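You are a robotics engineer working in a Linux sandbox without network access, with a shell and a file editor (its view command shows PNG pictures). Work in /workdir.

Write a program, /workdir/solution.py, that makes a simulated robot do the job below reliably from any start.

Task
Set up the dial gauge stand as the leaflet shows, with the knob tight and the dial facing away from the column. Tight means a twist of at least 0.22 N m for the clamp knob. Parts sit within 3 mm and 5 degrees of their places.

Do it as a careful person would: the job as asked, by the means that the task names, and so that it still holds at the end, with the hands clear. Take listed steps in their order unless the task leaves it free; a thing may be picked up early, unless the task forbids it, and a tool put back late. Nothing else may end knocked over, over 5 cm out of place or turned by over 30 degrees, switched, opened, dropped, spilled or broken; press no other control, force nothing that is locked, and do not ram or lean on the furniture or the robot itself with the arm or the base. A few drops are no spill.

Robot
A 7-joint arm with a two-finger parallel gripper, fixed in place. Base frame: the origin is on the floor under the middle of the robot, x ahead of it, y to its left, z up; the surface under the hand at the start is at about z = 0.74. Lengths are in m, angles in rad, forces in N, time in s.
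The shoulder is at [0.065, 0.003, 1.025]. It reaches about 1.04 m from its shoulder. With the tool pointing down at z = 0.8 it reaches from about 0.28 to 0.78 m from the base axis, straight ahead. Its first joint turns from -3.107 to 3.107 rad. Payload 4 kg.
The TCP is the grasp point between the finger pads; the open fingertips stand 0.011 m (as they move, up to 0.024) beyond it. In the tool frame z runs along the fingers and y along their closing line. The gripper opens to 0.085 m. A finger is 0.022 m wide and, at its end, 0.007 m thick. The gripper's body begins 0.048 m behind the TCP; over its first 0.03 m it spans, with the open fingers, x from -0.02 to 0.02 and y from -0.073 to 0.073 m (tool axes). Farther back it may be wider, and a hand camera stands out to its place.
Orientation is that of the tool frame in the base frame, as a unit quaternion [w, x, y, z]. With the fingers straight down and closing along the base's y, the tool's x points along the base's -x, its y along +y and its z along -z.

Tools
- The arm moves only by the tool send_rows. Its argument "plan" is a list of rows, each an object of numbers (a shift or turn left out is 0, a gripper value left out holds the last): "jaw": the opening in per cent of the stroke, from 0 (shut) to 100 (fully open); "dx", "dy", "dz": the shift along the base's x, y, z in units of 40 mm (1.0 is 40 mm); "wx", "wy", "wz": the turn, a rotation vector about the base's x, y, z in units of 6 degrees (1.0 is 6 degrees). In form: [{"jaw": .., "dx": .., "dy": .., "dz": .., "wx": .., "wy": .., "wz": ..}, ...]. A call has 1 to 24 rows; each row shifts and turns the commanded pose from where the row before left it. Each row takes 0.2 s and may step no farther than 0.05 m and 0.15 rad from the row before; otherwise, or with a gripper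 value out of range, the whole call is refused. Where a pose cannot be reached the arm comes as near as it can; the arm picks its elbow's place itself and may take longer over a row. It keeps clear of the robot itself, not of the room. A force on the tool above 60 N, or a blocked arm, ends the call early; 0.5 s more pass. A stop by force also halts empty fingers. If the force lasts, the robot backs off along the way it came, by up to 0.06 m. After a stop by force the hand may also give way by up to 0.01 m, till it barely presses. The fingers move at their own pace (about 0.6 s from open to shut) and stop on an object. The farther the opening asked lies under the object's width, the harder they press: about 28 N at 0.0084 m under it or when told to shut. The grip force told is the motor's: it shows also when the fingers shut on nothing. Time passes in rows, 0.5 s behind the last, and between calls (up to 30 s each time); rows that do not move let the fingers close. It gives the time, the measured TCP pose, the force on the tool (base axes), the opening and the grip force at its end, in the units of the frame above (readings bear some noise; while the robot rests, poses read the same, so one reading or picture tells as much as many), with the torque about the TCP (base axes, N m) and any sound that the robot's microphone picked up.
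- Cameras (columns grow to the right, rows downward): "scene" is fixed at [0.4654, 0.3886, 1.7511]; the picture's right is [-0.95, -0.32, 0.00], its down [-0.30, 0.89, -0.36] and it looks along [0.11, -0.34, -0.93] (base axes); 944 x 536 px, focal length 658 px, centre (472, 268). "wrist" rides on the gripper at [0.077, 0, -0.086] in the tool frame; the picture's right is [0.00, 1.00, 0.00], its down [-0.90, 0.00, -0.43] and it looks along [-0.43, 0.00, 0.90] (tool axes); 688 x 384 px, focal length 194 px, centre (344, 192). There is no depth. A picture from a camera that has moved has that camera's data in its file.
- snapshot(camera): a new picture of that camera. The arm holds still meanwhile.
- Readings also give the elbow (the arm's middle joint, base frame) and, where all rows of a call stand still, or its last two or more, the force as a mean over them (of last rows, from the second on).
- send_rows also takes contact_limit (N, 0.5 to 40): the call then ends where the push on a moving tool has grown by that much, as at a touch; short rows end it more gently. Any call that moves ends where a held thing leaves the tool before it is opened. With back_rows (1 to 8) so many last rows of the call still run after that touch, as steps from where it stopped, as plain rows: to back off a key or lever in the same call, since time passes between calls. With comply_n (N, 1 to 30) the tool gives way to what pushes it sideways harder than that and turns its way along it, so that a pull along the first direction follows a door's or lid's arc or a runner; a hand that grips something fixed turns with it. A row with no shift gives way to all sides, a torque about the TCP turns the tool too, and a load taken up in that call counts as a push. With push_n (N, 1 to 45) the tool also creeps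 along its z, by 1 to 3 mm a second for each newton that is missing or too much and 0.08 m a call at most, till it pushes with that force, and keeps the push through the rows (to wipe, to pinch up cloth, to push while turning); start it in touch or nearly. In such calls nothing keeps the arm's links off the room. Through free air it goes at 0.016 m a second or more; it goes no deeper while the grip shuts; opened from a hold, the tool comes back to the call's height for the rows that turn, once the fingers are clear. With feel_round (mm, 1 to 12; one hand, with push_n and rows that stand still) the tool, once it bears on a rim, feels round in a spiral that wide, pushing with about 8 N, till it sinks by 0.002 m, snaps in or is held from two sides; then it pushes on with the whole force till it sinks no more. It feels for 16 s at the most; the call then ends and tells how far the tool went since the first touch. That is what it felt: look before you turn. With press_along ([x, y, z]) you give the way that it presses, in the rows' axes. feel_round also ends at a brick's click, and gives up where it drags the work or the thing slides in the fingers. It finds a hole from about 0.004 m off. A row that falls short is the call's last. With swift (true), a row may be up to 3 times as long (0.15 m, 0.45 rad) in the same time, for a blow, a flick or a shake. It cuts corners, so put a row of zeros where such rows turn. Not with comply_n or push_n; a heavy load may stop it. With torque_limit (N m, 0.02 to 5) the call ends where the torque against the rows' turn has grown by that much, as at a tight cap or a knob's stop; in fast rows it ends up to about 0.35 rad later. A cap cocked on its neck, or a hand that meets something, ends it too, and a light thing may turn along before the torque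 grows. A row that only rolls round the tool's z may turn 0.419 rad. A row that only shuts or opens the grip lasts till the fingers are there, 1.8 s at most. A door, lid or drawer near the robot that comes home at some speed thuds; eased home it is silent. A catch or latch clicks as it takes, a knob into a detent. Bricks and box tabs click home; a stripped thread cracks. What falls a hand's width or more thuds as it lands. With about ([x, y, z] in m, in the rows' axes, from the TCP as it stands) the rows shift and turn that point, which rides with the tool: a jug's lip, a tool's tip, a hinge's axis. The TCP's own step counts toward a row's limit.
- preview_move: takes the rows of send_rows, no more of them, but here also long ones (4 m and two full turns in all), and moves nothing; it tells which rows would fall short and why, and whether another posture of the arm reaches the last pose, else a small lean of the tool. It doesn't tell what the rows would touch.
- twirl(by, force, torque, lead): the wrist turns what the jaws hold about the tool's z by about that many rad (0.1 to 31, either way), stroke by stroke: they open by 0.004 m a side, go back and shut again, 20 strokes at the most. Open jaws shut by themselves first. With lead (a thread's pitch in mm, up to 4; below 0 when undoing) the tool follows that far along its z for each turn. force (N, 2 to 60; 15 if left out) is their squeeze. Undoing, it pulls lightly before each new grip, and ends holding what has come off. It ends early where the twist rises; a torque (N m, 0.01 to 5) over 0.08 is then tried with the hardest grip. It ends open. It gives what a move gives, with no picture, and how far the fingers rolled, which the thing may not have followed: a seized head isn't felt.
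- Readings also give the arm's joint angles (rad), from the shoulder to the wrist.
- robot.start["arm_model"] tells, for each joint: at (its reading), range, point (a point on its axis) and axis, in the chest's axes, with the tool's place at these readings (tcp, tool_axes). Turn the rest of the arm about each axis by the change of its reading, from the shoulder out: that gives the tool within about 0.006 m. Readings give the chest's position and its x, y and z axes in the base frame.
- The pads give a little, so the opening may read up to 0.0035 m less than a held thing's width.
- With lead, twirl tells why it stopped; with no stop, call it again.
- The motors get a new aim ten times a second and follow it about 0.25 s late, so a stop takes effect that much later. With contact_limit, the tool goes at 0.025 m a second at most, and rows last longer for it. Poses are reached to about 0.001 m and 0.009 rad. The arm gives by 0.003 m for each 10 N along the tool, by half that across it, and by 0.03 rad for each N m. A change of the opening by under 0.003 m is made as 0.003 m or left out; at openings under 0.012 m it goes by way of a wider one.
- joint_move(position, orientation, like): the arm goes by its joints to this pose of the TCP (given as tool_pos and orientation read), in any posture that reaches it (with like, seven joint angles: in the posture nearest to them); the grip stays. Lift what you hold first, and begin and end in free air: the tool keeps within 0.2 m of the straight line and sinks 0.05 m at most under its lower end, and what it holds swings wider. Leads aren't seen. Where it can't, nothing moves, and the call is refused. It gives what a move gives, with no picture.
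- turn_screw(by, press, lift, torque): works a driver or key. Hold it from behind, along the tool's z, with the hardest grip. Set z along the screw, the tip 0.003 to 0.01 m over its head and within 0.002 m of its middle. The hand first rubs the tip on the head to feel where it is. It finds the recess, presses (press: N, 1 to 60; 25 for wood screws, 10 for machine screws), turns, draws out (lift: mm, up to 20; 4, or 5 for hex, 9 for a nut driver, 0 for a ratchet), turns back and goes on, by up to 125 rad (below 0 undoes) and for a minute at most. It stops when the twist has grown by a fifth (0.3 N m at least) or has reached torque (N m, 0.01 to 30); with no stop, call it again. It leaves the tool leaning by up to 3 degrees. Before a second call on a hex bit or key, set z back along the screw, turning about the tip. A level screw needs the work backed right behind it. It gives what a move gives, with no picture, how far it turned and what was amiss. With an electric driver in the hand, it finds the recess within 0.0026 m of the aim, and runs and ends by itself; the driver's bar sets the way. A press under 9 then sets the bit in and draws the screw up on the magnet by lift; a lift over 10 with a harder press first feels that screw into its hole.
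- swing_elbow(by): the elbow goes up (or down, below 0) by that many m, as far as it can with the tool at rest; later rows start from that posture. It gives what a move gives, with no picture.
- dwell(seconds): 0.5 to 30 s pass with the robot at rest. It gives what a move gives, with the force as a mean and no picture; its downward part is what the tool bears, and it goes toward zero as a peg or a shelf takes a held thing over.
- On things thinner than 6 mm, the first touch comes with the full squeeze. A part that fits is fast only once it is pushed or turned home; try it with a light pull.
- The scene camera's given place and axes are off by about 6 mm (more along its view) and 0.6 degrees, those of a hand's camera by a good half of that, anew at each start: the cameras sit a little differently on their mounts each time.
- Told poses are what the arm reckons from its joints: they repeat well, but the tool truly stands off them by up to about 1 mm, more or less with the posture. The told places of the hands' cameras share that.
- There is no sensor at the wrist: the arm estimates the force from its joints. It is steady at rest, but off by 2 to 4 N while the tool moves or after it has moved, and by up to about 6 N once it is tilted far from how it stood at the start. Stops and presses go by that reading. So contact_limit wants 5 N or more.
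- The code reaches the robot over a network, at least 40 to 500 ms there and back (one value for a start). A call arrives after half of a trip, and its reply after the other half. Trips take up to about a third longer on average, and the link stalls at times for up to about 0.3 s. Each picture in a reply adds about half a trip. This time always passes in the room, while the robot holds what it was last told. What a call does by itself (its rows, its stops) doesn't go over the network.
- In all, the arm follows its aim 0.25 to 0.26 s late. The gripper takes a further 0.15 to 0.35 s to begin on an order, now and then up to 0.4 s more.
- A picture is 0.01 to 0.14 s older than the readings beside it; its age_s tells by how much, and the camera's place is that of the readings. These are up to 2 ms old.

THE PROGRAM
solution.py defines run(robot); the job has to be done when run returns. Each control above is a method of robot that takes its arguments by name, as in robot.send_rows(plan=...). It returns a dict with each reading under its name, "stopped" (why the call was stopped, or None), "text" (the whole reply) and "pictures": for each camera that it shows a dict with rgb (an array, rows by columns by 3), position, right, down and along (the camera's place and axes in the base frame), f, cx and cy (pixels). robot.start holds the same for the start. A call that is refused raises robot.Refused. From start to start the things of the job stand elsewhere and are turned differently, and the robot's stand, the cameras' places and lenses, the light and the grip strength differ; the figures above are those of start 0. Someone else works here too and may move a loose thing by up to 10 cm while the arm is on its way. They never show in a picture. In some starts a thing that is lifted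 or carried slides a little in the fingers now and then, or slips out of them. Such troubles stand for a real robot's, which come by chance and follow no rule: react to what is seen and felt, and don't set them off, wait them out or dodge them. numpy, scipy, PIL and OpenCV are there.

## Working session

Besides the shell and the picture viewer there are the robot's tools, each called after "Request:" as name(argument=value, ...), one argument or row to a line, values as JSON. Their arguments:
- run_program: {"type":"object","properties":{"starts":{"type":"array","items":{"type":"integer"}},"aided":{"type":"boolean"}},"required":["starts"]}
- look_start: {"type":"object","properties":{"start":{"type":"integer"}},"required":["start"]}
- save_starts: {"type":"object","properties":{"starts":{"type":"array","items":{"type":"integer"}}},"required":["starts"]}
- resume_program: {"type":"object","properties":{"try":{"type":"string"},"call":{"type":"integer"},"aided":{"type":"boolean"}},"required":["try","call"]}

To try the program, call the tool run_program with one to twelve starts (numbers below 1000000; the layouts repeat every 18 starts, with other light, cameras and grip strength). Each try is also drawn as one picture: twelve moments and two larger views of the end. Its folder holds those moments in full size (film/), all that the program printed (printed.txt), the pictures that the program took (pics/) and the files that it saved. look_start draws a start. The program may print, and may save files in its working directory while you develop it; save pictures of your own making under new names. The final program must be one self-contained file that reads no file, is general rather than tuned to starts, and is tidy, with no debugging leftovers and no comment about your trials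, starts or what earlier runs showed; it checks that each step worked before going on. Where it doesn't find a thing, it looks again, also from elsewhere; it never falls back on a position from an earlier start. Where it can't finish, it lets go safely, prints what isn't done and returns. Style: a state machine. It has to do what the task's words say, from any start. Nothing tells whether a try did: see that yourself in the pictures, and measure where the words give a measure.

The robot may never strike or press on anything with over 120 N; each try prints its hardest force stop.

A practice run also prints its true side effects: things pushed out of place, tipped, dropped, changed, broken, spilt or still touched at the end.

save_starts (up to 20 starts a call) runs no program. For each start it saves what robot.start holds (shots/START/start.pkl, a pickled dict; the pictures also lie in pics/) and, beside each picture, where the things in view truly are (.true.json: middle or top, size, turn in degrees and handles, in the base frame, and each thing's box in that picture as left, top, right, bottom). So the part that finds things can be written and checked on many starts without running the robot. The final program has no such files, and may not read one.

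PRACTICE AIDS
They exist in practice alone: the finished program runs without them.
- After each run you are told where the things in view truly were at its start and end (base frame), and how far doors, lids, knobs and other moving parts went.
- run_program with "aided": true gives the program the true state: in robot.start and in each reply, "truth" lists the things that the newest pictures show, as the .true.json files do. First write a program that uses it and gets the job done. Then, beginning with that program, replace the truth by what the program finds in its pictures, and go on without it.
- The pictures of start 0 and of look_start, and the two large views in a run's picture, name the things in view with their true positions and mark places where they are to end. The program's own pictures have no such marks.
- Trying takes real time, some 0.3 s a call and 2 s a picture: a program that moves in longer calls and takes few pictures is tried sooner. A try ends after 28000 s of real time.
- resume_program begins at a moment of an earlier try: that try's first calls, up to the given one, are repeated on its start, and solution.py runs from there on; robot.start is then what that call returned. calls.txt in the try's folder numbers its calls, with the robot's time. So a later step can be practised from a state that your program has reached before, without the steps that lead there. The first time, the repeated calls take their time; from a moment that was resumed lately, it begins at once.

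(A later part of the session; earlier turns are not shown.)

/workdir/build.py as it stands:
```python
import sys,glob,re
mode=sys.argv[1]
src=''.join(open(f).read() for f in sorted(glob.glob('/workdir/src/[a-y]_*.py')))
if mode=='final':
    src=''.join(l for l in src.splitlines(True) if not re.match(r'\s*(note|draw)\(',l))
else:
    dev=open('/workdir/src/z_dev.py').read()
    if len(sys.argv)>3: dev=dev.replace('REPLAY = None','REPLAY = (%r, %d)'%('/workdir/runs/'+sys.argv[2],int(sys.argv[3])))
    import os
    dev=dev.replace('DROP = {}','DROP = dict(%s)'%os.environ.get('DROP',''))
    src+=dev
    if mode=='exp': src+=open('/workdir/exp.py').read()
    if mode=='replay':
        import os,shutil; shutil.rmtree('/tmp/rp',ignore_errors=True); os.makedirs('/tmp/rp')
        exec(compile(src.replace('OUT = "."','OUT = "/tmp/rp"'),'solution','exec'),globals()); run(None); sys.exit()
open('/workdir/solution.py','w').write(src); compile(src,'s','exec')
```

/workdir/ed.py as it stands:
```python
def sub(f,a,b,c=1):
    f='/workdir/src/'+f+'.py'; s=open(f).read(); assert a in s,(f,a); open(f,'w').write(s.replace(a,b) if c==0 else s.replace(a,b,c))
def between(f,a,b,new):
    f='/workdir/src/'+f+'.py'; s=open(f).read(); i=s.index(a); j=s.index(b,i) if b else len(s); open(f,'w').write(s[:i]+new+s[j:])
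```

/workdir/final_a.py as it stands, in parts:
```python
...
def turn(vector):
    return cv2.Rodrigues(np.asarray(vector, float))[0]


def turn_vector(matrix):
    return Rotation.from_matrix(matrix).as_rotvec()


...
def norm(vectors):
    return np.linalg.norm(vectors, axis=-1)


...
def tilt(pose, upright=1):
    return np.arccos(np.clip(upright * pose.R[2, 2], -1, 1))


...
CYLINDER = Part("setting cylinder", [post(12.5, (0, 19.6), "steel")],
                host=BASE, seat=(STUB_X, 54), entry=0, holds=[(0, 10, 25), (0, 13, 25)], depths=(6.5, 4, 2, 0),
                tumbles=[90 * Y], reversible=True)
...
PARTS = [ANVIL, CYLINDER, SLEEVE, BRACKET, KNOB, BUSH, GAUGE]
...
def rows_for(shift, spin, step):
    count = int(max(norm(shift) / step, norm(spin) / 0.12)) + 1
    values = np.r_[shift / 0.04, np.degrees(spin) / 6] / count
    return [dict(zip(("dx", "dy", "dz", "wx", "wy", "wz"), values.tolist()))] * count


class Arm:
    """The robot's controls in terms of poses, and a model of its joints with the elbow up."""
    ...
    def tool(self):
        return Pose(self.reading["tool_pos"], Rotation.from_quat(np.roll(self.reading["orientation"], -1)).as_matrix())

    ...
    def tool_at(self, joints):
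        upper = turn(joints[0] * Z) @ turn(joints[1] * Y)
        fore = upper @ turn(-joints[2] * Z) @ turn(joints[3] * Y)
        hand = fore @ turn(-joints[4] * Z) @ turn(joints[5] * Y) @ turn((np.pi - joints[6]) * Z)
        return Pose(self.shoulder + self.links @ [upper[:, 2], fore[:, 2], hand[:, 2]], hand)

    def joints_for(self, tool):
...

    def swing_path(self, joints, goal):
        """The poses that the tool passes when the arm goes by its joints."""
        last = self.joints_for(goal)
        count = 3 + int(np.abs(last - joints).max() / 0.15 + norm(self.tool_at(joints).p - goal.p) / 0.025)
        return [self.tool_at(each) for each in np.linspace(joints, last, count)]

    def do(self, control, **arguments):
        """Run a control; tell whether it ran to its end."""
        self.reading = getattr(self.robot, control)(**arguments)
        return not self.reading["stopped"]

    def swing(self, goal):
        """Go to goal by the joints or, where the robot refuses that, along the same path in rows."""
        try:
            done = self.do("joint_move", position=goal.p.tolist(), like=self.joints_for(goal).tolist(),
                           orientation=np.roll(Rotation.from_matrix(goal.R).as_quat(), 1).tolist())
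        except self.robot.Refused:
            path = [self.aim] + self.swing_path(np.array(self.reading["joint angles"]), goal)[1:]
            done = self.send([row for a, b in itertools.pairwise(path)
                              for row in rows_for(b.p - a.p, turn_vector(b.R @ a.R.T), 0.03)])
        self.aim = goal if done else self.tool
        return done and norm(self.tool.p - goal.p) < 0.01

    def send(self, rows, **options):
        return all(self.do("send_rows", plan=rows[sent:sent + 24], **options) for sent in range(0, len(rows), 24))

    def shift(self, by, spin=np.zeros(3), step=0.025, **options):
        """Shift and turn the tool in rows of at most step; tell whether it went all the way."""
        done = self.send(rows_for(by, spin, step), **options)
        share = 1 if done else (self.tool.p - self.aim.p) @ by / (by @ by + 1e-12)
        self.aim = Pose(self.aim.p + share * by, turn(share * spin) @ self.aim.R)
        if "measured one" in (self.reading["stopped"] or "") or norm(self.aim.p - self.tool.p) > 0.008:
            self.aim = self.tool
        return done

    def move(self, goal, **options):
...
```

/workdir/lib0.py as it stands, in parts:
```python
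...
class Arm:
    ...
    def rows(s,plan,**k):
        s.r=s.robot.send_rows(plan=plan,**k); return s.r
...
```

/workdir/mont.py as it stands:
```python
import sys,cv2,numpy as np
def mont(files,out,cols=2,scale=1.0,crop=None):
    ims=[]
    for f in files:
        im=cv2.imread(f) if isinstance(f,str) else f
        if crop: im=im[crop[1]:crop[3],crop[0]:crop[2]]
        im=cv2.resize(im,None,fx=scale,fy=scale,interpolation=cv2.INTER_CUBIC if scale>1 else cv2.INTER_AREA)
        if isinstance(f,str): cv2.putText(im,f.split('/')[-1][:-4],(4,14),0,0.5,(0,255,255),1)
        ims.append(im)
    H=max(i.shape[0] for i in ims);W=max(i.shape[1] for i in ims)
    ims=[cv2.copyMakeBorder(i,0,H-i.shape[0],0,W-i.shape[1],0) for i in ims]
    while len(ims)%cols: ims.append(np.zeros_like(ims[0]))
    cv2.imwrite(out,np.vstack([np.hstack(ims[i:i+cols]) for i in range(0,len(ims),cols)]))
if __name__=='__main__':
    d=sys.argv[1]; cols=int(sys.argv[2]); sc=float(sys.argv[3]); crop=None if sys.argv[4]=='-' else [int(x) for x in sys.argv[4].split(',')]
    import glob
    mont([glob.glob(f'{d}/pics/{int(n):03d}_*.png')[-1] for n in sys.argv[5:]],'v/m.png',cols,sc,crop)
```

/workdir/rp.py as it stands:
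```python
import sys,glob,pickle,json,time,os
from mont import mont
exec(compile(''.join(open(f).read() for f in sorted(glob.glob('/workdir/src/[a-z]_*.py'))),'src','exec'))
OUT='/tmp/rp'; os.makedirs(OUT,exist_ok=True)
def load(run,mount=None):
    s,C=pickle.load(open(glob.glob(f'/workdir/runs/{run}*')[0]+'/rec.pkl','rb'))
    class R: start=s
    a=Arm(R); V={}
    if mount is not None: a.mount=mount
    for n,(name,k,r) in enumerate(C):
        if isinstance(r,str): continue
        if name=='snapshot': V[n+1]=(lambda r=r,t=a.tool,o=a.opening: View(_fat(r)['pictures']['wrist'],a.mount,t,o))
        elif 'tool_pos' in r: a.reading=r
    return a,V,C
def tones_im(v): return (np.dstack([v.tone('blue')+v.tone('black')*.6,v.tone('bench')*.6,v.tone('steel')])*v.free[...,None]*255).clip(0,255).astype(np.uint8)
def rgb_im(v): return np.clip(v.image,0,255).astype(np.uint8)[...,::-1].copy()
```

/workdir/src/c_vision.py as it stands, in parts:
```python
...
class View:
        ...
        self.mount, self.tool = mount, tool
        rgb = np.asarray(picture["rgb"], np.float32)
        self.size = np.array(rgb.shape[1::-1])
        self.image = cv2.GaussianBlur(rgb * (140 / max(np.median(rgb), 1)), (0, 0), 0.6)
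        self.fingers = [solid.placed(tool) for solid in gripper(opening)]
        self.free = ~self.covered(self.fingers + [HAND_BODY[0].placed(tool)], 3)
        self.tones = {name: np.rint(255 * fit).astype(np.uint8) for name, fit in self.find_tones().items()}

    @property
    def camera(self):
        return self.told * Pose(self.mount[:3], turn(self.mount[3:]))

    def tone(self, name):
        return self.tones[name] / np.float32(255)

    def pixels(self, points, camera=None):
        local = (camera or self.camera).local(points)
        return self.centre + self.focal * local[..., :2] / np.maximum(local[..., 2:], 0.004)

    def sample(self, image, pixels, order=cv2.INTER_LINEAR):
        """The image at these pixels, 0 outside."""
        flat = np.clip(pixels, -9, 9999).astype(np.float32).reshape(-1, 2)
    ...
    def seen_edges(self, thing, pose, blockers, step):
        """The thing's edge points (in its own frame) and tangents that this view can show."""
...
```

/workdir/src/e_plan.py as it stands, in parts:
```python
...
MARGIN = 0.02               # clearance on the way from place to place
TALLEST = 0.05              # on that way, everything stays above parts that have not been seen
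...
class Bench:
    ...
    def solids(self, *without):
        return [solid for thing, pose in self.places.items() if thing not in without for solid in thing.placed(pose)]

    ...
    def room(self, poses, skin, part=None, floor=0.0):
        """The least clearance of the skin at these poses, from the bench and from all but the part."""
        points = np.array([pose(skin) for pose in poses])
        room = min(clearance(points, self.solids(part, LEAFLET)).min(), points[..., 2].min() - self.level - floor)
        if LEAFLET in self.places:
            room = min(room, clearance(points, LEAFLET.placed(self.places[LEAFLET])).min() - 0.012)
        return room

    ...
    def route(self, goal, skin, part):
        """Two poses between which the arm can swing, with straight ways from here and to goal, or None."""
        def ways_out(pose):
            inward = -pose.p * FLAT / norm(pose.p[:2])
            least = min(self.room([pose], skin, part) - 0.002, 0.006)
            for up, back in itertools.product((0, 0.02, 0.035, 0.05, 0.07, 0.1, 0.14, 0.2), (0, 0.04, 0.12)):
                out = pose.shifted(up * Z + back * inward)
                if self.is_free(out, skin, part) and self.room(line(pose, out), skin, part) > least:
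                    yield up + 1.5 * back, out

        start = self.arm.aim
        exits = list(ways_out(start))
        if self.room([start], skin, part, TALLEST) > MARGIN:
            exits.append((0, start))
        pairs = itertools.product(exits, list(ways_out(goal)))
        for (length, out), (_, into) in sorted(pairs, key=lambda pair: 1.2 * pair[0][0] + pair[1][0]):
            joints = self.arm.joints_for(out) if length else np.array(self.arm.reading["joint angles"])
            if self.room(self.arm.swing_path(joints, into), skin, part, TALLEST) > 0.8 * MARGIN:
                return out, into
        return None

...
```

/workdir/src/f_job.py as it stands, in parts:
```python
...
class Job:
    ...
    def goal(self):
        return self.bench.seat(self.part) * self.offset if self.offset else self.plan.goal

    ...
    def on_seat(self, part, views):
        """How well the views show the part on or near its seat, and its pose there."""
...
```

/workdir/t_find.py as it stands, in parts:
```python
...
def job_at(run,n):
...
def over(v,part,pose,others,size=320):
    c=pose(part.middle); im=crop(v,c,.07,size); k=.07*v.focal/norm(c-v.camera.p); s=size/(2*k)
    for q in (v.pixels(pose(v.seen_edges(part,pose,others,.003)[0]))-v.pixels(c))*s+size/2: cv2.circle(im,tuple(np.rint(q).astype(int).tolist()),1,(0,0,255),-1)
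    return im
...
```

```bash
cd /workdir && cat > t_jm3.py <<'E'
from rp import *
R=pickle.load(open('/tmp/jm.pkl','rb'))
class S: start=pickle.load(open('shots/16/start.pkl','rb'))
a=Arm(S)
print(S.start['arm_model']['range'])
def show(r,j1=None):
    j0,j1=r[10],r[11] if j1 is None else j1
    T=[a.tool_at(q) for q in np.linspace(j0,j1,30)]; tl=np.degrees([tilt(t,-1) for t in T])
    V=np.array([norm(turn_vector(t.R@T[0].R.T)) for t in T]); Z0=np.array([t.R[2] for t in T])
    print(r[0],r[1],j0.round(2),j1.round(2),'off %.3f sink %.3f'%(r[4],r[6]),'tilt %.0f %.0f max %.0f'%(tl[0],tl[-1],tl.max()),T[0].p.round(2),T[-1].p.round(2))
for r in R:
    if np.isnan(r[2]): show(r)
print()
for run,n in (('023_start61',117),('024_start67',259),('023_start61',135),('022_start50',180)):
    s,C=pickle.load(open(f'runs/{run}/rec.pkl','rb'))
    for r in R:
        if r[:2]==(run,n): show(r,np.array(C[n-1][1]['like'])); print('   stop',r[11],a.tool_at(r[11]).p)
E
python t_jm3.py
```

```text
[[-3.05433, 3.05433], [-2.19911, 2.19911], [-3.05433, 3.05433], [0.03491, 2.53073], [-3.05433, 3.05433], [-2.04204, 2.04204], [-3.05433, 3.05433]]
022_start40 540 [-0.32  0.59 -0.06  1.83 -0.93  0.6   1.78] [ 0.41  0.59  0.    1.82  0.96  0.64 -1.81] off 0.091 sink 0.052 tilt 34 34 max 34 [0.61 0.   0.89] [0.61 0.07 0.89]
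022_start41 160 [ 0.14  0.63  0.06  1.51 -0.32  0.66 -2.49] [ 1.28  0.75  0.    2.24 -1.35 -1.14  0.16] off 0.144 sink 0.048 tilt 23 67 max 67 [0.67 0.11 0.91] [0.44 0.32 0.9 ]
022_start50 328 [ 0.46  0.68  0.01  1.51 -0.    0.95 -2.42] [ 0.48  0.63  0.    2.33 -0.49 -1.41  0.34] off 0.115 sink 0.018 tilt 0 90 max 90 [0.53 0.22 0.86] [0.64 0.14 1.06]
022_start52 253 [ 0.3   0.67 -0.03  1.46  0.44  0.87  2.63] [ 0.3   0.69  0.    2.37 -0.3  -1.24 -0.01] off 0.121 sink 0.053 tilt 21 75 max 75 [0.64 0.09 0.9 ] [0.64 0.09 0.96]
022_start53 253 [ 0.02  0.62 -0.02  1.37  0.01  1.14  1.86] [ 0.48  0.33  0.    2.25 -0.56 -1.08  0.28] off 0.136 sink 0.005 tilt 0 90 max 90 [0.59 0.02 0.93] [0.64 0.14 1.16]
023_start65 98 [ 0.2   1.18  0.08  0.34 -0.48  1.31 -2.2 ] [0.44 1.08 0.   0.71 0.04 1.88 0.08] off 0.039 sink 0.015 tilt 30 30 max 30 [0.82 0.26 0.94] [0.54 0.21 0.89]
023_start65 184 [-0.32  0.9   0.01  1.19 -0.45  0.9  -1.82] [ 0.25  0.27  0.    2.24 -0.59 -0.61  0.65] off 0.062 sink 0.000 tilt 22 68 max 68 [ 0.72 -0.12  0.84] [0.64 0.04 1.06]
024_start68 181 [ 0.22  0.55  0.05  1.5  -0.03  1.09 -2.38] [ 0.48  0.5   0.    2.31 -0.51 -1.27  0.42] off 0.132 sink 0.021 tilt 0 90 max 90 [0.55 0.09 0.93] [0.64 0.14 1.1 ]
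024_start71 160 [ 0.03  0.62 -0.    1.38  0.    1.14  1.87] [ 0.48  0.33  0.    2.25 -0.57 -1.08  0.29] off 0.136 sink 0.005 tilt 0 90 max 90 [0.59 0.02 0.93] [0.64 0.14 1.16]
024_start73 250 [-0.13  1.12  0.02  0.42  0.24  1.9   0.75] [ 0.24  0.08  0.    2.05 -1.15 -0.36  1.28] off 0.187 sink 0.001 tilt 23 68 max 68 [ 0.65 -0.16  0.93] [0.64 0.04 1.16]
025_start41 204 [ 0.19  0.62  0.07  1.52 -0.23  0.62 -2.75] [ 1.28  0.75  0.    2.24 -1.35 -1.14  0.17] off 0.146 sink 0.042 tilt 23 67 max 67 [0.67 0.12 0.91] [0.44 0.32 0.9 ]
025_start78 191 [ 0.51  0.31  0.02  2.27 -0.57 -1.03  0.27] [ 0.23  0.82  0.    0.84 -0.    1.49  1.48] off 0.144 sink 0.011 tilt 87 0 max 87 [0.63 0.14 1.14] [0.66 0.14 0.98]
025_start78 288 [ 0.51  0.35  0.12  2.3  -1.24 -0.82  1.02] [-0.35  0.81  0.    1.28 -0.43  1.38 -0.8 ] off 0.163 sink 0.011 tilt 63 30 max 63 [ 0.57 -0.02  1.  ] [ 0.56 -0.05  0.89]
025_start80 175 [-0.32  0.79  0.04  1.25 -0.73  1.24 -1.02] [ 0.91  0.6   0.    2.21 -1.45 -0.83  0.43] off 0.157 sink 0.038 tilt 38 52 max 52 [ 0.66 -0.01  0.94] [0.51 0.2  0.89]
025_start80 283 [ 0.08  0.67 -0.    1.8  -0.78  0.78 -1.09] [ 0.15  0.26  0.    2.18 -0.41 -0.37  0.32] off 0.051 sink 0.000 tilt 30 60 max 60 [0.52 0.19 0.84] [0.64 0.04 1.04]
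025_start81 247 [ 0.27  0.94 -0.02  1.01 -0.2   1.95 -0.29] [-0.05  0.31  0.    2.28  1.52 -0.84 -0.68] off 0.308 sink 0.074 tilt 45 57 max 57 [0.45 0.17 0.94] [0.48 0.21 0.99]
025_start81 327 [ 0.09  0.53  0.11  1.92 -1.07 -0.56  1.13] [-0.41  0.95  0.    0.85 -0.19  1.82 -0.38] off 0.158 sink 0.035 tilt 62 30 max 62 [ 0.7  -0.15  1.  ] [ 0.55 -0.15  0.93]
025_start83 140 [ 0.18  1.1   0.07  0.51 -0.5   1.23 -2.14] [0.44 1.14 0.   0.57 0.05 1.95 0.1 ] off 0.038 sink 0.015 tilt 30 30 max 30 [0.81 0.25 0.93] [0.55 0.22 0.89]
025_start83 239 [-0.31  0.9   0.03  1.2  -0.47  0.9  -1.81] [ 0.24  0.27  0.    2.23 -0.59 -0.61  0.64] off 0.060 sink 0.000 tilt 22 68 max 68 [ 0.72 -0.11  0.84] [0.64 0.04 1.06]

023_start61 117 [ 0.57  1.15  0.    0.69 -0.16  0.8   0.32] [ 0.99  0.68  0.    1.18  0.46  1.53 -2.11] off 0.004 sink 0.000 tilt 30 30 max 30 [0.74 0.48 0.84] [0.45 0.34 0.99]
   stop [ 0.74  0.97  0.1   1.06  0.02  0.6  -0.2 ] [0.67 0.48 0.86]
024_start67 259 [ 0.53  1.17 -0.03  0.76  0.37  1.85  0.5 ] [ 0.32  0.62  0.    1.52  0.78  0.99 -1.76] off 0.002 sink 0.000 tilt 41 37 max 41 [0.55 0.17 0.85] [0.64 0.   0.95]
   stop [ 0.3   1.07 -0.13  0.8   0.28  1.74  0.31] [0.58 0.13 0.86]
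023_start61 135 [ 0.67  1.06 -0.02  0.76  0.09  0.93 -0.16] [ 0.45  0.78  0.    1.27 -0.33  1.33  2.29] off 0.027 sink 0.008 tilt 22 22 max 22 [0.68 0.48 0.87] [0.48 0.31 0.89]
   stop [ 0.44  0.78 -0.02  1.27 -0.33  1.33  2.28] [0.48 0.31 0.89]
022_start50 180 [ 0.65  0.7  -0.06  1.56  0.04  0.89  1.37] [ 0.22  0.97  0.    0.73  0.    1.44 -0.22] off 0.001 sink 0.000 tilt 0 0 max 0 [0.46 0.33 0.84] [0.7  0.14 0.92]
   stop [ 0.58  0.74 -0.02  1.39  0.01  1.    1.07] [0.52 0.31 0.86]
```

```bash
cd /workdir && cat > t_jm4.py <<'E'
from rp import *
out=[]
def dev(a,j0,j1):
    S=np.linspace(0,1,25); T=[a.tool_at(j0+s*(j1-j0)) for s in S]
    v=turn_vector(T[-1].R@T[0].R.T)
    ori=max(norm(turn_vector(t.R@(turn(s*v)@T[0].R).T)) for s,t in zip(S,T))
    G=np.array([t.R[2] for t in T]); ang=lambda u,w: np.arccos(np.clip(u@w,-1,1))
    L=G[0]+S[:,None]*(G[-1]-G[0]); L/=norm(L)[:,None]
    return ori,max(np.arccos(np.clip(L@g,-1,1)).min() for g in G),max(ang(g,G[0]) for g in G)-ang(G[-1],G[0])
for d in sorted(glob.glob('runs/02[2345]_*')):
    if not os.path.exists(d+'/rec.pkl'): continue
    s,C=pickle.load(open(d+'/rec.pkl','rb'))
    class R: start=s
    a=Arm(R); last=s
    for n,(name,k,r) in enumerate(C):
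        if name=='joint_move':
            j0=np.array(last['joint angles']); j1=np.array(k['like']); kind='ok'
            if isinstance(r,str): kind='REFUSED'
            elif r['stopped']:
                j=np.array(r['joint angles']); u=j1-j0; sh=(j-j0)@u/(u@u)
                if .05<sh<.95: kind='online' if np.abs(j-j0-sh*u).max()<.06 else 'DETOUR'
            out.append((kind,last['finger_force']>5,*dev(a,j0,j1),d[5:],n+1))
        if not isinstance(r,str) and 'joint angles' in r: last=r
for o in sorted(out):
    if o[0]!='ok': print(o[0],o[1],'ori %.2f grav %.2f over %.2f'%o[2:5],o[5],o[6])
for h in (0,1):
    A=np.array([o[2:5] for o in out if o[0]=='ok' and o[1]==h]); print(h,len(A),np.percentile(A,[50,75,90,97,100],axis=0).T.round(2))
print(dev(a,np.array([-0.403, 0.991, -0.038, 0.764, 0.031, 1.389, 1.012]),np.array([0.264, 0.639, -0.01, 2.243, -0.281, -1.323, 0.086])))
E
python t_jm4.py
```

```text
DETOUR True ori 0.22 grav 0.62 over 0.00 024_start67 259
DETOUR True ori 0.34 grav 0.33 over 0.33 023_start61 117
REFUSED False ori 0.07 grav 0.40 over 0.00 025_start78 191
REFUSED False ori 0.49 grav 0.49 over 0.49 022_start40 540
REFUSED True ori 0.16 grav 0.50 over 0.00 025_start80 283
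REFUSED True ori 0.22 grav 0.55 over 0.00 022_start53 253
REFUSED True ori 0.22 grav 0.55 over 0.00 024_start71 160
REFUSED True ori 0.30 grav 0.30 over 0.30 025_start83 140
REFUSED True ori 0.31 grav 0.31 over 0.31 023_start65 98
REFUSED True ori 0.32 grav 0.55 over 0.00 025_start80 175
REFUSED True ori 0.33 grav 0.81 over 0.00 025_start83 239
REFUSED True ori 0.34 grav 0.82 over 0.00 023_start65 184
REFUSED True ori 0.52 grav 0.79 over 0.01 025_start78 288
REFUSED True ori 0.53 grav 0.80 over 0.00 022_start41 160
REFUSED True ori 0.56 grav 0.10 over 0.00 024_start73 250
REFUSED True ori 0.58 grav 0.69 over 0.00 025_start81 327
REFUSED True ori 0.58 grav 0.84 over 0.00 025_start41 204
REFUSED True ori 0.77 grav 0.85 over 0.00 024_start68 181
REFUSED True ori 0.78 grav 0.84 over 0.00 022_start50 328
REFUSED True ori 0.79 grav 0.34 over 0.00 025_start81 247
REFUSED True ori 3.11 grav 0.95 over 0.00 022_start52 253
online True ori 0.00 grav 0.00 over 0.00 024_start77 136
online True ori 0.00 grav 0.00 over 0.00 024_start77 94
online True ori 0.00 grav 0.00 over 0.00 023_start61 76
online True ori 0.00 grav 0.00 over 0.00 025_start81 186
online True ori 0.00 grav 0.00 over 0.00 024_start77 57
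online True ori 0.01 grav 0.00 over 0.00 022_start50 180
online True ori 0.01 grav 0.00 over 0.00 023_start64 57
0 2202 [[0.03 0.15 0.38 3.07 3.14]
 [0.03 0.17 0.37 0.49 1.33]
 [0.   0.   0.1  0.37 0.97]]
1 434 [[0.   0.05 0.26 0.5  3.12]
 [0.   0.04 0.27 0.52 0.89]
 [0.   0.   0.03 0.27 0.56]]
(np.float64(0.16324828393727928), np.float64(0.27765449603632847), np.float64(0.0))
```

```bash
cd /workdir && cat > /tmp/e2.py <<'E'
import sys; sys.path.insert(0,'/workdir')
from ed import *
between('d_arm','    def swing_path(self','    def do(self','''    def swing_path(self, first, last):
        """The poses that the tool passes when the joints go evenly from the first angles to the last."""
        count = 3 + int(np.abs(last - first).max() / 0.15 + norm(self.tool_at(first).p - self.tool_at(last).p) / 0.025)
        return [self.tool_at(each) for each in np.linspace(first, last, count)]

''')
between('d_arm','    def swing(self','    def send(self','''    def swing(self, goal):
        """Go to goal along the swing path, in legs that are nearly straight in place and in tilt.

        A single joint move would not do: where it bows much, the robot takes a way of its own.
        """
        first, last = self.joints, self.joints_for(goal)
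        marks = np.array([np.r_[pose.p, 0.25 * pose.R[2]] for pose in self.swing_path(first, last)])
        bow = norm(np.diff(marks, 2, axis=0)).max() * (len(marks) - 1) ** 2 / 8
        stops = np.linspace(first, last, 2 + int(np.sqrt(bow / 0.03)))[1:-1]
        return all(self.leg(self.tool_at(joints), joints) for joints in stops) and self.leg(goal, last)

    def leg(self, goal, joints):
        """Go to goal by the joints or, where the robot refuses that, along the same path in rows."""
        try:
            done = self.do("joint_move", position=goal.p.tolist(), like=joints.tolist(),
                           orientation=np.roll(Rotation.from_matrix(goal.R).as_quat(), 1).tolist())
        except self.robot.Refused:
            path = [self.aim] + self.swing_path(self.joints, joints)[1:]
            done = self.send([row for a, b in itertools.pairwise(path)
                              for row in rows_for(b.p - a.p, turn_vector(b.R @ a.R.T), 0.03)])
        self.aim = goal if done else self.tool
        return done and norm(self.tool.p - goal.p) < 0.01

''')
sub('d_arm','''    @property
    def opening(self):''','''    @property
    def joints(self):
        return np.array(self.reading["joint angles"])

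    @property
    def opening(self):''')
sub('e_plan','''            joints = self.arm.joints_for(out) if length else np.array(self.arm.reading["joint angles"])
            if self.room(self.arm.swing_path(joints, into), skin, part, TALLEST) > 0.8 * MARGIN:
''','''            first = self.arm.joints_for(out) if length else self.arm.joints
            if self.room(self.arm.swing_path(first, self.arm.joints_for(into)), skin, part, TALLEST) > 0.8 * MARGIN:
''')
E
python /tmp/e2.py && grep -n "swing_path\|joint angles" src/*.py && cat > t_jm5.py <<'E'
from rp import *
exec(open('t_jm4.py').read().split('out=[]')[1].split('for d in sorted')[0])
R=pickle.load(open('/tmp/jm.pkl','rb'))
class S: start=pickle.load(open('shots/16/start.pkl','rb'))
a=Arm(S); N=[]; worst=[]
for r in R:
    first,last=r[10],r[11]
    marks = np.array([np.r_[pose.p, 0.25 * pose.R[2]] for pose in a.swing_path(first, last)])
    bow = norm(np.diff(marks, 2, axis=0)).max() * (len(marks) - 1) ** 2 / 8
    J=np.linspace(first, last, 2 + int(np.sqrt(bow / 0.03))); N.append(len(J)-1)
    if len(N)%4 and N[-1]<3: continue
    for j0,j1 in zip(J,J[1:]):
        P=np.array([a.tool_at(j).p for j in np.linspace(j0,j1,9)])
        worst.append((*dev(a,j0,j1)[:2],norm(P-np.linspace(P[0],P[-1],9)).max(),np.abs(j1-j0).max()))
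print(Counter(N),np.mean(N)); print(np.percentile(worst,[50,90,99,100],axis=0).T.round(3))
E
python t_jm5.py
```

```text
src/d_arm.py:27:        return np.array(self.reading["joint angles"])
src/d_arm.py:68:    def swing_path(self, first, last):
src/d_arm.py:84:        marks = np.array([np.r_[pose.p, 0.25 * pose.R[2]] for pose in self.swing_path(first, last)])
src/d_arm.py:95:            path = [self.aim] + self.swing_path(self.joints, joints)[1:]
src/e_plan.py:98:            if self.room(self.arm.swing_path(first, self.arm.joints_for(into)), skin, part, TALLEST) > 0.8 * MARGIN:
src/z_dev.py:80:        j0 = np.array(arm.reading["joint angles"]); s = _rng[0].uniform(0.1, 1)
Counter({1: 1552, 2: 692, 3: 322, 4: 94, 5: 3, 6: 1}) 1.6137387387387387
[[0.03 0.05 0.07 3.14]
 [0.04 0.07 0.09 0.1 ]
 [0.01 0.01 0.03 0.03]
 [0.86 1.21 2.98 4.96]]
```

```bash
cd /workdir && sed -i 's/np.sqrt(bow \/ 0.03)/np.sqrt(bow \/ 0.02)/' src/d_arm.py && cat > t_fin2.py <<'E'
from t_find import *
ims=[]
for d in sorted(glob.glob('runs/02[345]_*')):
    run=d[5:]; L=open(d+'/log.txt').read()
    if 'set up' not in open(d+'/printed.txt').read(): continue
    j,V=job_at(run,9999); n=max(V); v=V[n](); b=j.bench
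    for p in PARTS: j.places[p]=b.seat(p)
    out=[]
    for p in PARTS[:-1]:
        s,pose=j.on_seat(p,[v]); out.append('%s %.2f %.1f'%(p.name[-3:],s,1000*norm(pose.p-b.seat(p).p)))
    # a wrong place, as a stand-in for its absence
    seat=b.seat(CYLINDER)
    print(run,' | '.join(out),'npts',len(v.seen_edges(CYLINDER,seat,b.solids(CYLINDER),.002)[0]),flush=True)
    if len(ims)<16: ims.append(over(v,CYLINDER,seat,b.solids(CYLINDER),200))
mont(ims,'v/m.png',8)
E
python t_fin2.py
```

```text
023_start54 vil 0.80 0.4 | der 0.51 5.1 | eve 0.73 8.9 | ket 0.54 2.3 | nob 0.96 0.2 | ush 1.00 1.6 npts 46
023_start55 vil 0.80 0.3 | der 0.43 2.2 | eve 0.73 12.7 | ket 0.63 2.3 | nob 0.80 0.2 | ush 0.00 6.0 npts 49
023_start56 vil 0.81 1.9 | der 0.74 2.9 | eve 0.00 0.0 | ket 0.78 2.5 | nob 0.66 1.0 | ush 0.00 9.0 npts 48
023_start57 vil 0.84 1.5 | der 0.95 2.5 | eve 0.00 23.0 | ket 0.68 1.6 | nob 0.74 0.7 | ush 0.00 10.0 npts 48
023_start58 vil 0.63 0.3 | der 0.68 2.5 | eve 0.00 0.0 | ket 0.68 3.9 | nob 0.69 0.5 | ush 0.00 8.0 npts 47
023_start59 vil 0.88 0.7 | der 0.80 2.6 | eve 0.00 12.0 | ket 0.64 2.5 | nob 0.95 0.1 | ush 0.80 1.6 npts 45
023_start60 vil 0.86 1.0 | der 0.75 2.0 | eve 0.00 25.0 | ket 0.40 3.4 | nob 0.84 0.4 | ush 0.00 9.0 npts 48
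023_start61 vil 0.86 0.4 | der 0.76 3.6 | eve 0.00 1.0 | ket 0.43 1.2 | nob 0.84 0.4 | ush 0.00 8.0 npts 47
023_start62 vil 0.88 1.0 | der 0.77 1.6 | eve 0.10 16.6 | ket 0.75 1.3 | nob 0.89 0.8 | ush 1.00 2.2 npts 47
023_start63 vil 0.80 1.4 | der 0.92 3.0 | eve 0.00 19.6 | ket 0.72 1.5 | nob 0.78 0.8 | ush 0.00 9.0 npts 47
023_start64 vil 0.75 0.4 | der 0.78 2.3 | eve 0.16 24.6 | ket 0.72 1.9 | nob 0.90 0.1 | ush 0.00 8.0 npts 48
023_start65 vil 0.70 1.3 | der 0.65 0.5 | eve 0.71 10.8 | ket 0.67 2.6 | nob 0.82 0.8 | ush 0.00 9.0 npts 47
024_start66 vil 0.86 0.7 | der 0.82 1.7 | eve 0.00 27.9 | ket 0.71 1.3 | nob 0.88 0.7 | ush 0.57 2.5 npts 47
024_start67 vil 0.94 0.1 | der 0.83 2.1 | eve 0.20 25.6 | ket 0.70 1.2 | nob 0.84 0.6 | ush 0.00 9.0 npts 48
024_start68 vil 0.68 0.3 | der 0.78 1.2 | eve 0.00 0.0 | ket 0.66 2.0 | nob 0.80 0.1 | ush 0.00 8.0 npts 48
024_start69 vil 0.97 0.0 | der 0.81 1.9 | eve 1.00 1.3 | ket 0.73 1.1 | nob 0.89 0.6 | ush 0.00 7.0 npts 54
024_start70 vil 0.86 0.7 | der 0.82 2.0 | eve 0.00 17.0 | ket 0.75 1.1 | nob 0.87 0.4 | ush 0.00 8.0 npts 46
024_start71 vil 1.00 0.2 | der 0.75 3.3 | eve 0.00 18.0 | ket 0.43 2.2 | nob 0.86 0.1 | ush 0.00 8.0 npts 46
024_start72 vil 0.84 0.8 | der 0.90 2.5 | eve 0.00 25.0 | ket 0.73 1.1 | nob 0.68 0.6 | ush 0.00 9.0 npts 47
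024_start73 vil 0.87 1.2 | der 0.86 2.3 | eve 0.00 27.5 | ket 0.74 0.4 | nob 0.88 0.4 | ush 0.00 6.0 npts 46
024_start74 vil 0.97 0.1 | der 0.77 2.1 | eve 0.37 24.2 | ket 0.73 1.3 | nob 0.87 0.3 | ush 0.94 1.0 npts 48
024_start75 vil 0.81 1.0 | der 0.87 2.4 | eve 0.00 23.0 | ket 0.43 2.6 | nob 0.90 0.3 | ush 0.00 9.0 npts 46
024_start76 vil 0.59 0.7 | der 0.88 2.9 | eve 0.09 14.2 | ket 0.64 1.6 | nob 0.80 0.2 | ush 0.00 8.0 npts 48
024_start77 vil 0.75 0.3 | der 0.73 1.3 | eve 0.00 22.0 | ket 0.71 0.2 | nob 0.77 0.2 | ush 0.00 8.0 npts 45
025_start40 vil 0.81 0.4 | der 0.55 3.6 | eve 0.00 26.1 | ket 0.68 1.6 | nob 0.96 0.1 | ush 0.00 8.0 npts 50
025_start41 vil 0.81 0.5 | der 0.70 0.5 | eve 0.40 10.4 | ket 0.56 0.4 | nob 0.92 0.3 | ush 0.00 9.0 npts 46
025_start46 vil 0.78 1.5 | der 0.95 2.8 | eve 0.93 1.2 | ket 0.71 2.8 | nob 0.86 0.6 | ush 0.00 8.0 npts 48
025_start52 vil 0.78 0.6 | der 0.74 2.6 | eve 0.00 24.0 | ket 0.65 1.1 | nob 0.96 0.6 | ush 1.00 2.8 npts 43
025_start78 vil 0.97 1.0 | der 0.65 0.7 | eve 0.00 25.0 | ket 0.55 1.0 | nob 0.95 0.0 | ush 0.00 7.0 npts 46
025_start80 vil 0.86 0.5 | der 0.82 1.8 | eve 0.20 18.9 | ket 0.67 1.1 | nob 0.93 0.3 | ush 0.00 7.0 npts 47
025_start81 vil 1.00 0.8 | der 0.67 1.1 | eve 0.70 16.8 | ket 0.65 2.1 | nob 0.92 0.2 | ush 0.75 1.0 npts 47
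025_start83 vil 1.00 0.4 | der 0.62 0.8 | eve 0.00 26.1 | ket 0.76 0.6 | nob 0.90 0.1 | ush 0.00 7.0 npts 50
```

View /workdir/v/m.png

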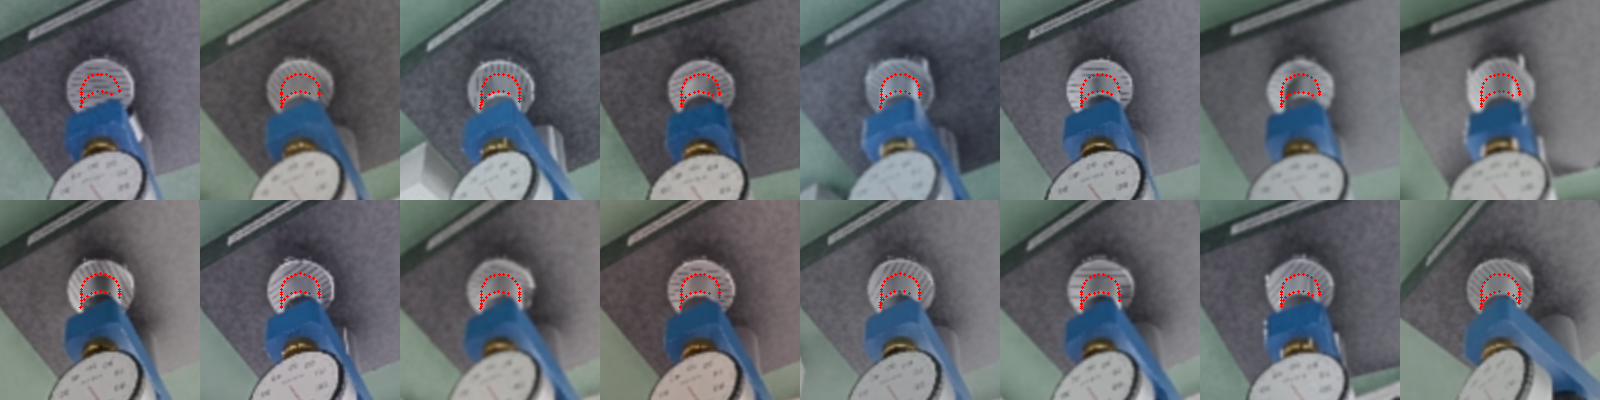

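```bash
cd /workdir && python build.py dev && grep -n "DROP = " solution.py
```

```text
1763:DROP = dict()
```

Request:
run_program(
  starts=[88,65,68,71,72,73,74,67],
  aided=true,
)

```text
start 88: the program ran to its end; ended at 625 s after 218 calls; force stops 0; side effects: none; picture: runs/030_start88/film.png
truly, at the start (base frame, m): grooved anvil middle [0.783, 0.366, 0.747], turned -126.0 degrees; setting cylinder middle [0.582, 0.291, 0.75], turned -19.0 degrees; height sleeve middle [0.681, 0.241, 0.766], turned 86.0 degrees; gauge bracket middle [0.564, 0.15, 0.751], turned -124.0 degrees; flanged bush middle [0.74, -0.059, 0.796], turned -117.0 degrees; dial gauge middle [0.655, -0.263, 0.75], turned -54.0 degrees; clamp knob middle [0.616, 0.04, 0.751], turned 114.0 degrees
truly, at the end (base frame, m): grooved anvil middle [0.703, 0.09, 0.787], turned 176.0 degrees; setting cylinder middle [0.704, 0.09, 0.804], turned -60.0 degrees; height sleeve middle [0.763, 0.09, 0.806], turned 72.0 degrees; gauge bracket middle [0.744, 0.09, 0.843], turned -90.0 degrees; flanged bush middle [0.703, 0.09, 0.848], turned -114.0 degrees; dial gauge middle [0.703, 0.09, 0.873], turned -89.0 degrees; clamp knob middle [0.763, 0.09, 0.865], turned -3.0 degrees; granite stand base middle [0.735, 0.09, 0.8], turned -90.0 degrees; gauge rest middle [0.726, -0.085, 0.767], turned -117.0 degrees; gauge stand leaflet middle [0.974, 0.182, 0.873], turned -93.0 degrees
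The stand is set up.

start 65: the program ran to its end; ended at 741 s after 250 calls; force stops 0; side effects: none; picture: runs/030_start65/film.png
truly, at the start (base frame, m): grooved anvil middle [0.505, -0.031, 0.747], turned 54.0 degrees; setting cylinder middle [0.492, 0.227, 0.75], turned -21.0 degrees; height sleeve middle [0.564, 0.206, 0.766], turned 45.0 degrees; gauge bracket middle [0.833, 0.285, 0.751], turned 151.0 degrees; flanged bush middle [0.607, -0.183, 0.796], turned -89.0 degrees; dial gauge middle [0.742, -0.101, 0.75], turned 117.0 degrees; clamp knob middle [0.413, -0.074, 0.751], turned 0.0 degrees; granite stand base middle [0.685, 0.04, 0.8], turned -90.0 degrees; gauge rest middle [0.607, -0.213, 0.767], turned -89.0 degrees
truly, at the end (base frame, m): grooved anvil middle [0.653, 0.04, 0.787], turned 54.0 degrees; setting cylinder middle [0.653, 0.04, 0.804], turned -52.0 degrees; height sleeve middle [0.713, 0.04, 0.806], turned 30.0 degrees; gauge bracket middle [0.694, 0.04, 0.843], turned -90.0 degrees; flanged bush middle [0.653, 0.041, 0.848], turned -75.0 degrees; dial gauge middle [0.653, 0.041, 0.873], turned -91.0 degrees; clamp knob middle [0.713, 0.04, 0.865], turned -114.0 degrees; granite stand base middle [0.685, 0.04, 0.8], turned -90.0 degrees; gauge rest middle [0.607, -0.213, 0.767], turned -89.0 degrees; gauge stand leaflet middle [0.929, -0.075, 0.873], turned -91.0 degrees
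The stand is set up.

start 68: the program ran to its end; ended at 650 s after 224 calls; force stops 0; side effects: none; picture: runs/030_start68/film.png
truly, at the start (base frame, m): grooved anvil middle [0.489, 0.42, 0.747], turned 164.0 degrees; setting cylinder middle [0.694, 0.481, 0.75], turned -96.0 degrees; height sleeve middle [0.664, 0.312, 0.766], turned -43.0 degrees; gauge bracket middle [0.785, 0.457, 0.751], turned 131.0 degrees; flanged bush middle [0.667, -0.107, 0.796], turned -76.0 degrees; dial gauge middle [0.568, 0.105, 0.75], turned 127.0 degrees; clamp knob middle [0.693, -0.048, 0.751], turned -179.0 degrees; granite stand base middle [0.685, 0.14, 0.8], turned -90.0 degrees
truly, at the end (base frame, m): grooved anvil middle [0.653, 0.14, 0.787], turned 120.0 degrees; setting cylinder middle [0.653, 0.14, 0.804], turned -155.0 degrees; height sleeve middle [0.713, 0.14, 0.806], turned -73.0 degrees; gauge bracket middle [0.694, 0.14, 0.843], turned -90.0 degrees; flanged bush middle [0.653, 0.14, 0.848], turned -62.0 degrees; dial gauge middle [0.653, 0.14, 0.873], turned -90.0 degrees; clamp knob middle [0.713, 0.14, 0.865], turned 42.0 degrees; granite stand base middle [0.685, 0.14, 0.8], turned -90.0 degrees; gauge stand leaflet middle [0.924, 0.102, 0.873], turned -79.0 degrees; gauge rest middle [0.674, -0.136, 0.767], turned -76.0 degrees
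The stand is set up.

start 71: the program ran to its end; ended at 582 s after 197 calls; force stops 0; side effects: none; picture: runs/030_start71/film.png
truly, at the start (base frame, m): grooved anvil middle [0.658, 0.28, 0.747], turned 104.0 degrees; setting cylinder middle [0.467, 0.386, 0.75], turned -129.0 degrees; height sleeve middle [0.541, 0.26, 0.766], turned -59.0 degrees; gauge bracket middle [0.779, 0.442, 0.751], turned -19.0 degrees; flanged bush middle [0.733, -0.084, 0.796], turned -77.0 degrees; dial gauge middle [0.599, 0.002, 0.75], turned 19.0 degrees; clamp knob middle [0.684, -0.017, 0.751], turned -106.0 degrees; gauge rest middle [0.74, -0.114, 0.767], turned -77.0 degrees
truly, at the end (base frame, m): grooved anvil middle [0.653, 0.14, 0.787], turned 74.0 degrees; setting cylinder middle [0.655, 0.14, 0.804], turned -174.0 degrees; height sleeve middle [0.713, 0.14, 0.806], turned -81.0 degrees; gauge bracket middle [0.694, 0.14, 0.843], turned -90.0 degrees; flanged bush middle [0.653, 0.14, 0.848], turned -75.0 degrees; dial gauge middle [0.653, 0.14, 0.873], turned -90.0 degrees; clamp knob middle [0.713, 0.14, 0.865], turned 136.0 degrees; granite stand base middle [0.685, 0.14, 0.8], turned -90.0 degrees; gauge stand leaflet middle [0.934, 0.086, 0.873], turned -99.0 degrees; gauge rest middle [0.74, -0.114, 0.767], turned -77.0 degrees
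The stand is set up.

start 72: the program ran to its end; ended at 534 s after 195 calls; force stops 0; side effects: none; picture: runs/030_start72/film.png
truly, at the start (base frame, m): grooved anvil middle [0.456, 0.227, 0.747], turned -89.0 degrees; setting cylinder middle [0.659, 0.384, 0.75], turned 163.0 degrees; height sleeve middle [0.599, -0.047, 0.766], turned -42.0 degrees; gauge bracket middle [0.666, 0.253, 0.751], turned 171.0 degrees; flanged bush middle [0.663, -0.118, 0.796], turned -59.0 degrees; dial gauge middle [0.793, -0.063, 0.75], turned 180.0 degrees; clamp knob middle [0.503, -0.032, 0.751], turned 143.0 degrees; granite stand base middle [0.685, 0.09, 0.8], turned -90.0 degrees; gauge rest middle [0.679, -0.144, 0.767], turned -59.0 degrees
truly, at the end (base frame, m): grooved anvil middle [0.653, 0.09, 0.787], turned -119.0 degrees; setting cylinder middle [0.654, 0.089, 0.804], turned 134.0 degrees; height sleeve middle [0.713, 0.09, 0.806], turned -42.0 degrees; gauge bracket middle [0.694, 0.09, 0.843], turned -90.0 degrees; flanged bush middle [0.653, 0.09, 0.848], turned -45.0 degrees; dial gauge middle [0.653, 0.09, 0.873], turned -90.0 degrees; clamp knob middle [0.713, 0.09, 0.865], turned 20.0 degrees; granite stand base middle [0.685, 0.09, 0.8], turned -90.0 degrees; gauge rest middle [0.679, -0.144, 0.767], turned -59.0 degrees; gauge stand leaflet middle [0.962, 0.105, 0.873], turned -92.0 degrees
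The stand is set up.

start 73: the program ran to its end; ended at 650 s after 236 calls; force stops 0; side effects: none; picture: runs/030_start73/film.png
truly, at the start (base frame, m): grooved anvil middle [0.588, -0.075, 0.747], turned -8.0 degrees; setting cylinder middle [0.533, 0.081, 0.75], turned -95.0 degrees; height sleeve middle [0.628, 0.214, 0.766], turned 84.0 degrees; gauge bracket middle [0.691, 0.269, 0.751], turned 12.0 degrees; flanged bush middle [0.741, -0.157, 0.796], turned -86.0 degrees; dial gauge middle [0.622, -0.164, 0.75], turned -72.0 degrees; clamp knob middle [0.67, -0.098, 0.751], turned -89.0 degrees
truly, at the end (base frame, m): grooved anvil middle [0.653, 0.04, 0.787], turned 10.0 degrees; setting cylinder middle [0.654, 0.04, 0.804], turned -104.0 degrees; height sleeve middle [0.713, 0.04, 0.806], turned 68.0 degrees; gauge bracket middle [0.694, 0.04, 0.843], turned -90.0 degrees; flanged bush middle [0.653, 0.039, 0.848], turned -74.0 degrees; dial gauge middle [0.653, 0.04, 0.873], turned -89.0 degrees; clamp knob middle [0.713, 0.04, 0.865], turned -134.0 degrees; granite stand base middle [0.685, 0.04, 0.8], turned -90.0 degrees; gauge stand leaflet middle [0.919, 0.154, 0.873], turned -79.0 degrees; gauge rest middle [0.743, -0.187, 0.767], turned -86.0 degrees
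The stand is set up.

start 74: the program ran to its end; ended at 646 s after 213 calls; force stops 0; side effects: none; picture: runs/030_start74/film.png
truly, at the start (base frame, m): grooved anvil middle [0.678, 0.183, 0.747], turned -27.0 degrees; setting cylinder middle [0.79, 0.156, 0.75], turned 85.0 degrees; height sleeve middle [0.55, -0.008, 0.766], turned -138.0 degrees; gauge bracket middle [0.532, 0.168, 0.751], turned -125.0 degrees; flanged bush middle [0.708, -0.13, 0.796], turned -89.0 degrees; dial gauge middle [0.772, -0.295, 0.75], turned 35.0 degrees; clamp knob middle [0.523, -0.161, 0.751], turned 146.0 degrees; granite stand base middle [0.685, -0.01, 0.8], turned -90.0 degrees; gauge rest middle [0.708, -0.16, 0.767], turned -89.0 degrees
truly, at the end (base frame, m): grooved anvil middle [0.653, -0.01, 0.787], turned -38.0 degrees; setting cylinder middle [0.654, -0.01, 0.804], turned 70.0 degrees; height sleeve middle [0.713, -0.01, 0.806], turned -138.0 degrees; gauge bracket middle [0.694, -0.01, 0.843], turned -90.0 degrees; flanged bush middle [0.653, -0.009, 0.848], turned -75.0 degrees; dial gauge middle [0.654, -0.009, 0.873], turned -90.0 degrees; clamp knob middle [0.713, -0.01, 0.865], turned 41.0 degrees; granite stand base middle [0.685, -0.01, 0.8], turned -90.0 degrees; gauge rest middle [0.708, -0.16, 0.767], turned -89.0 degrees; gauge stand leaflet middle [0.968, 0.019, 0.873], turned -91.0 degrees
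The stand is set up.

start 67: the program ran to its end; ended at 722 s after 267 calls; force stops 0; side effects: none; picture: runs/030_start67/film.png
truly, at the start (base frame, m): grooved anvil middle [0.582, 0.154, 0.747], turned 73.0 degrees; setting cylinder middle [0.695, 0.112, 0.75], turned 37.0 degrees; height sleeve middle [0.48, -0.043, 0.766], turned 167.0 degrees; gauge bracket middle [0.691, 0.261, 0.751], turned -71.0 degrees; flanged bush middle [0.727, -0.205, 0.796], turned -89.0 degrees; dial gauge middle [0.541, -0.21, 0.75], turned 126.0 degrees; clamp knob middle [0.546, 0.003, 0.751], turned 81.0 degrees
truly, at the end (base frame, m): grooved anvil middle [0.653, -0.01, 0.787], turned 56.0 degrees; setting cylinder middle [0.653, -0.008, 0.804], turned 53.0 degrees; height sleeve middle [0.713, -0.01, 0.806], turned 167.0 degrees; gauge bracket middle [0.694, -0.01, 0.843], turned -90.0 degrees; flanged bush middle [0.653, -0.01, 0.848], turned -75.0 degrees; dial gauge middle [0.653, -0.01, 0.873], turned -90.0 degrees; clamp knob middle [0.713, -0.01, 0.865], turned -65.0 degrees; granite stand base middle [0.685, -0.01, 0.8], turned -90.0 degrees; gauge stand leaflet middle [0.931, 0.035, 0.873], turned -91.0 degrees; gauge rest middle [0.728, -0.235, 0.767], turned -89.0 degrees
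The stand is set up.
```

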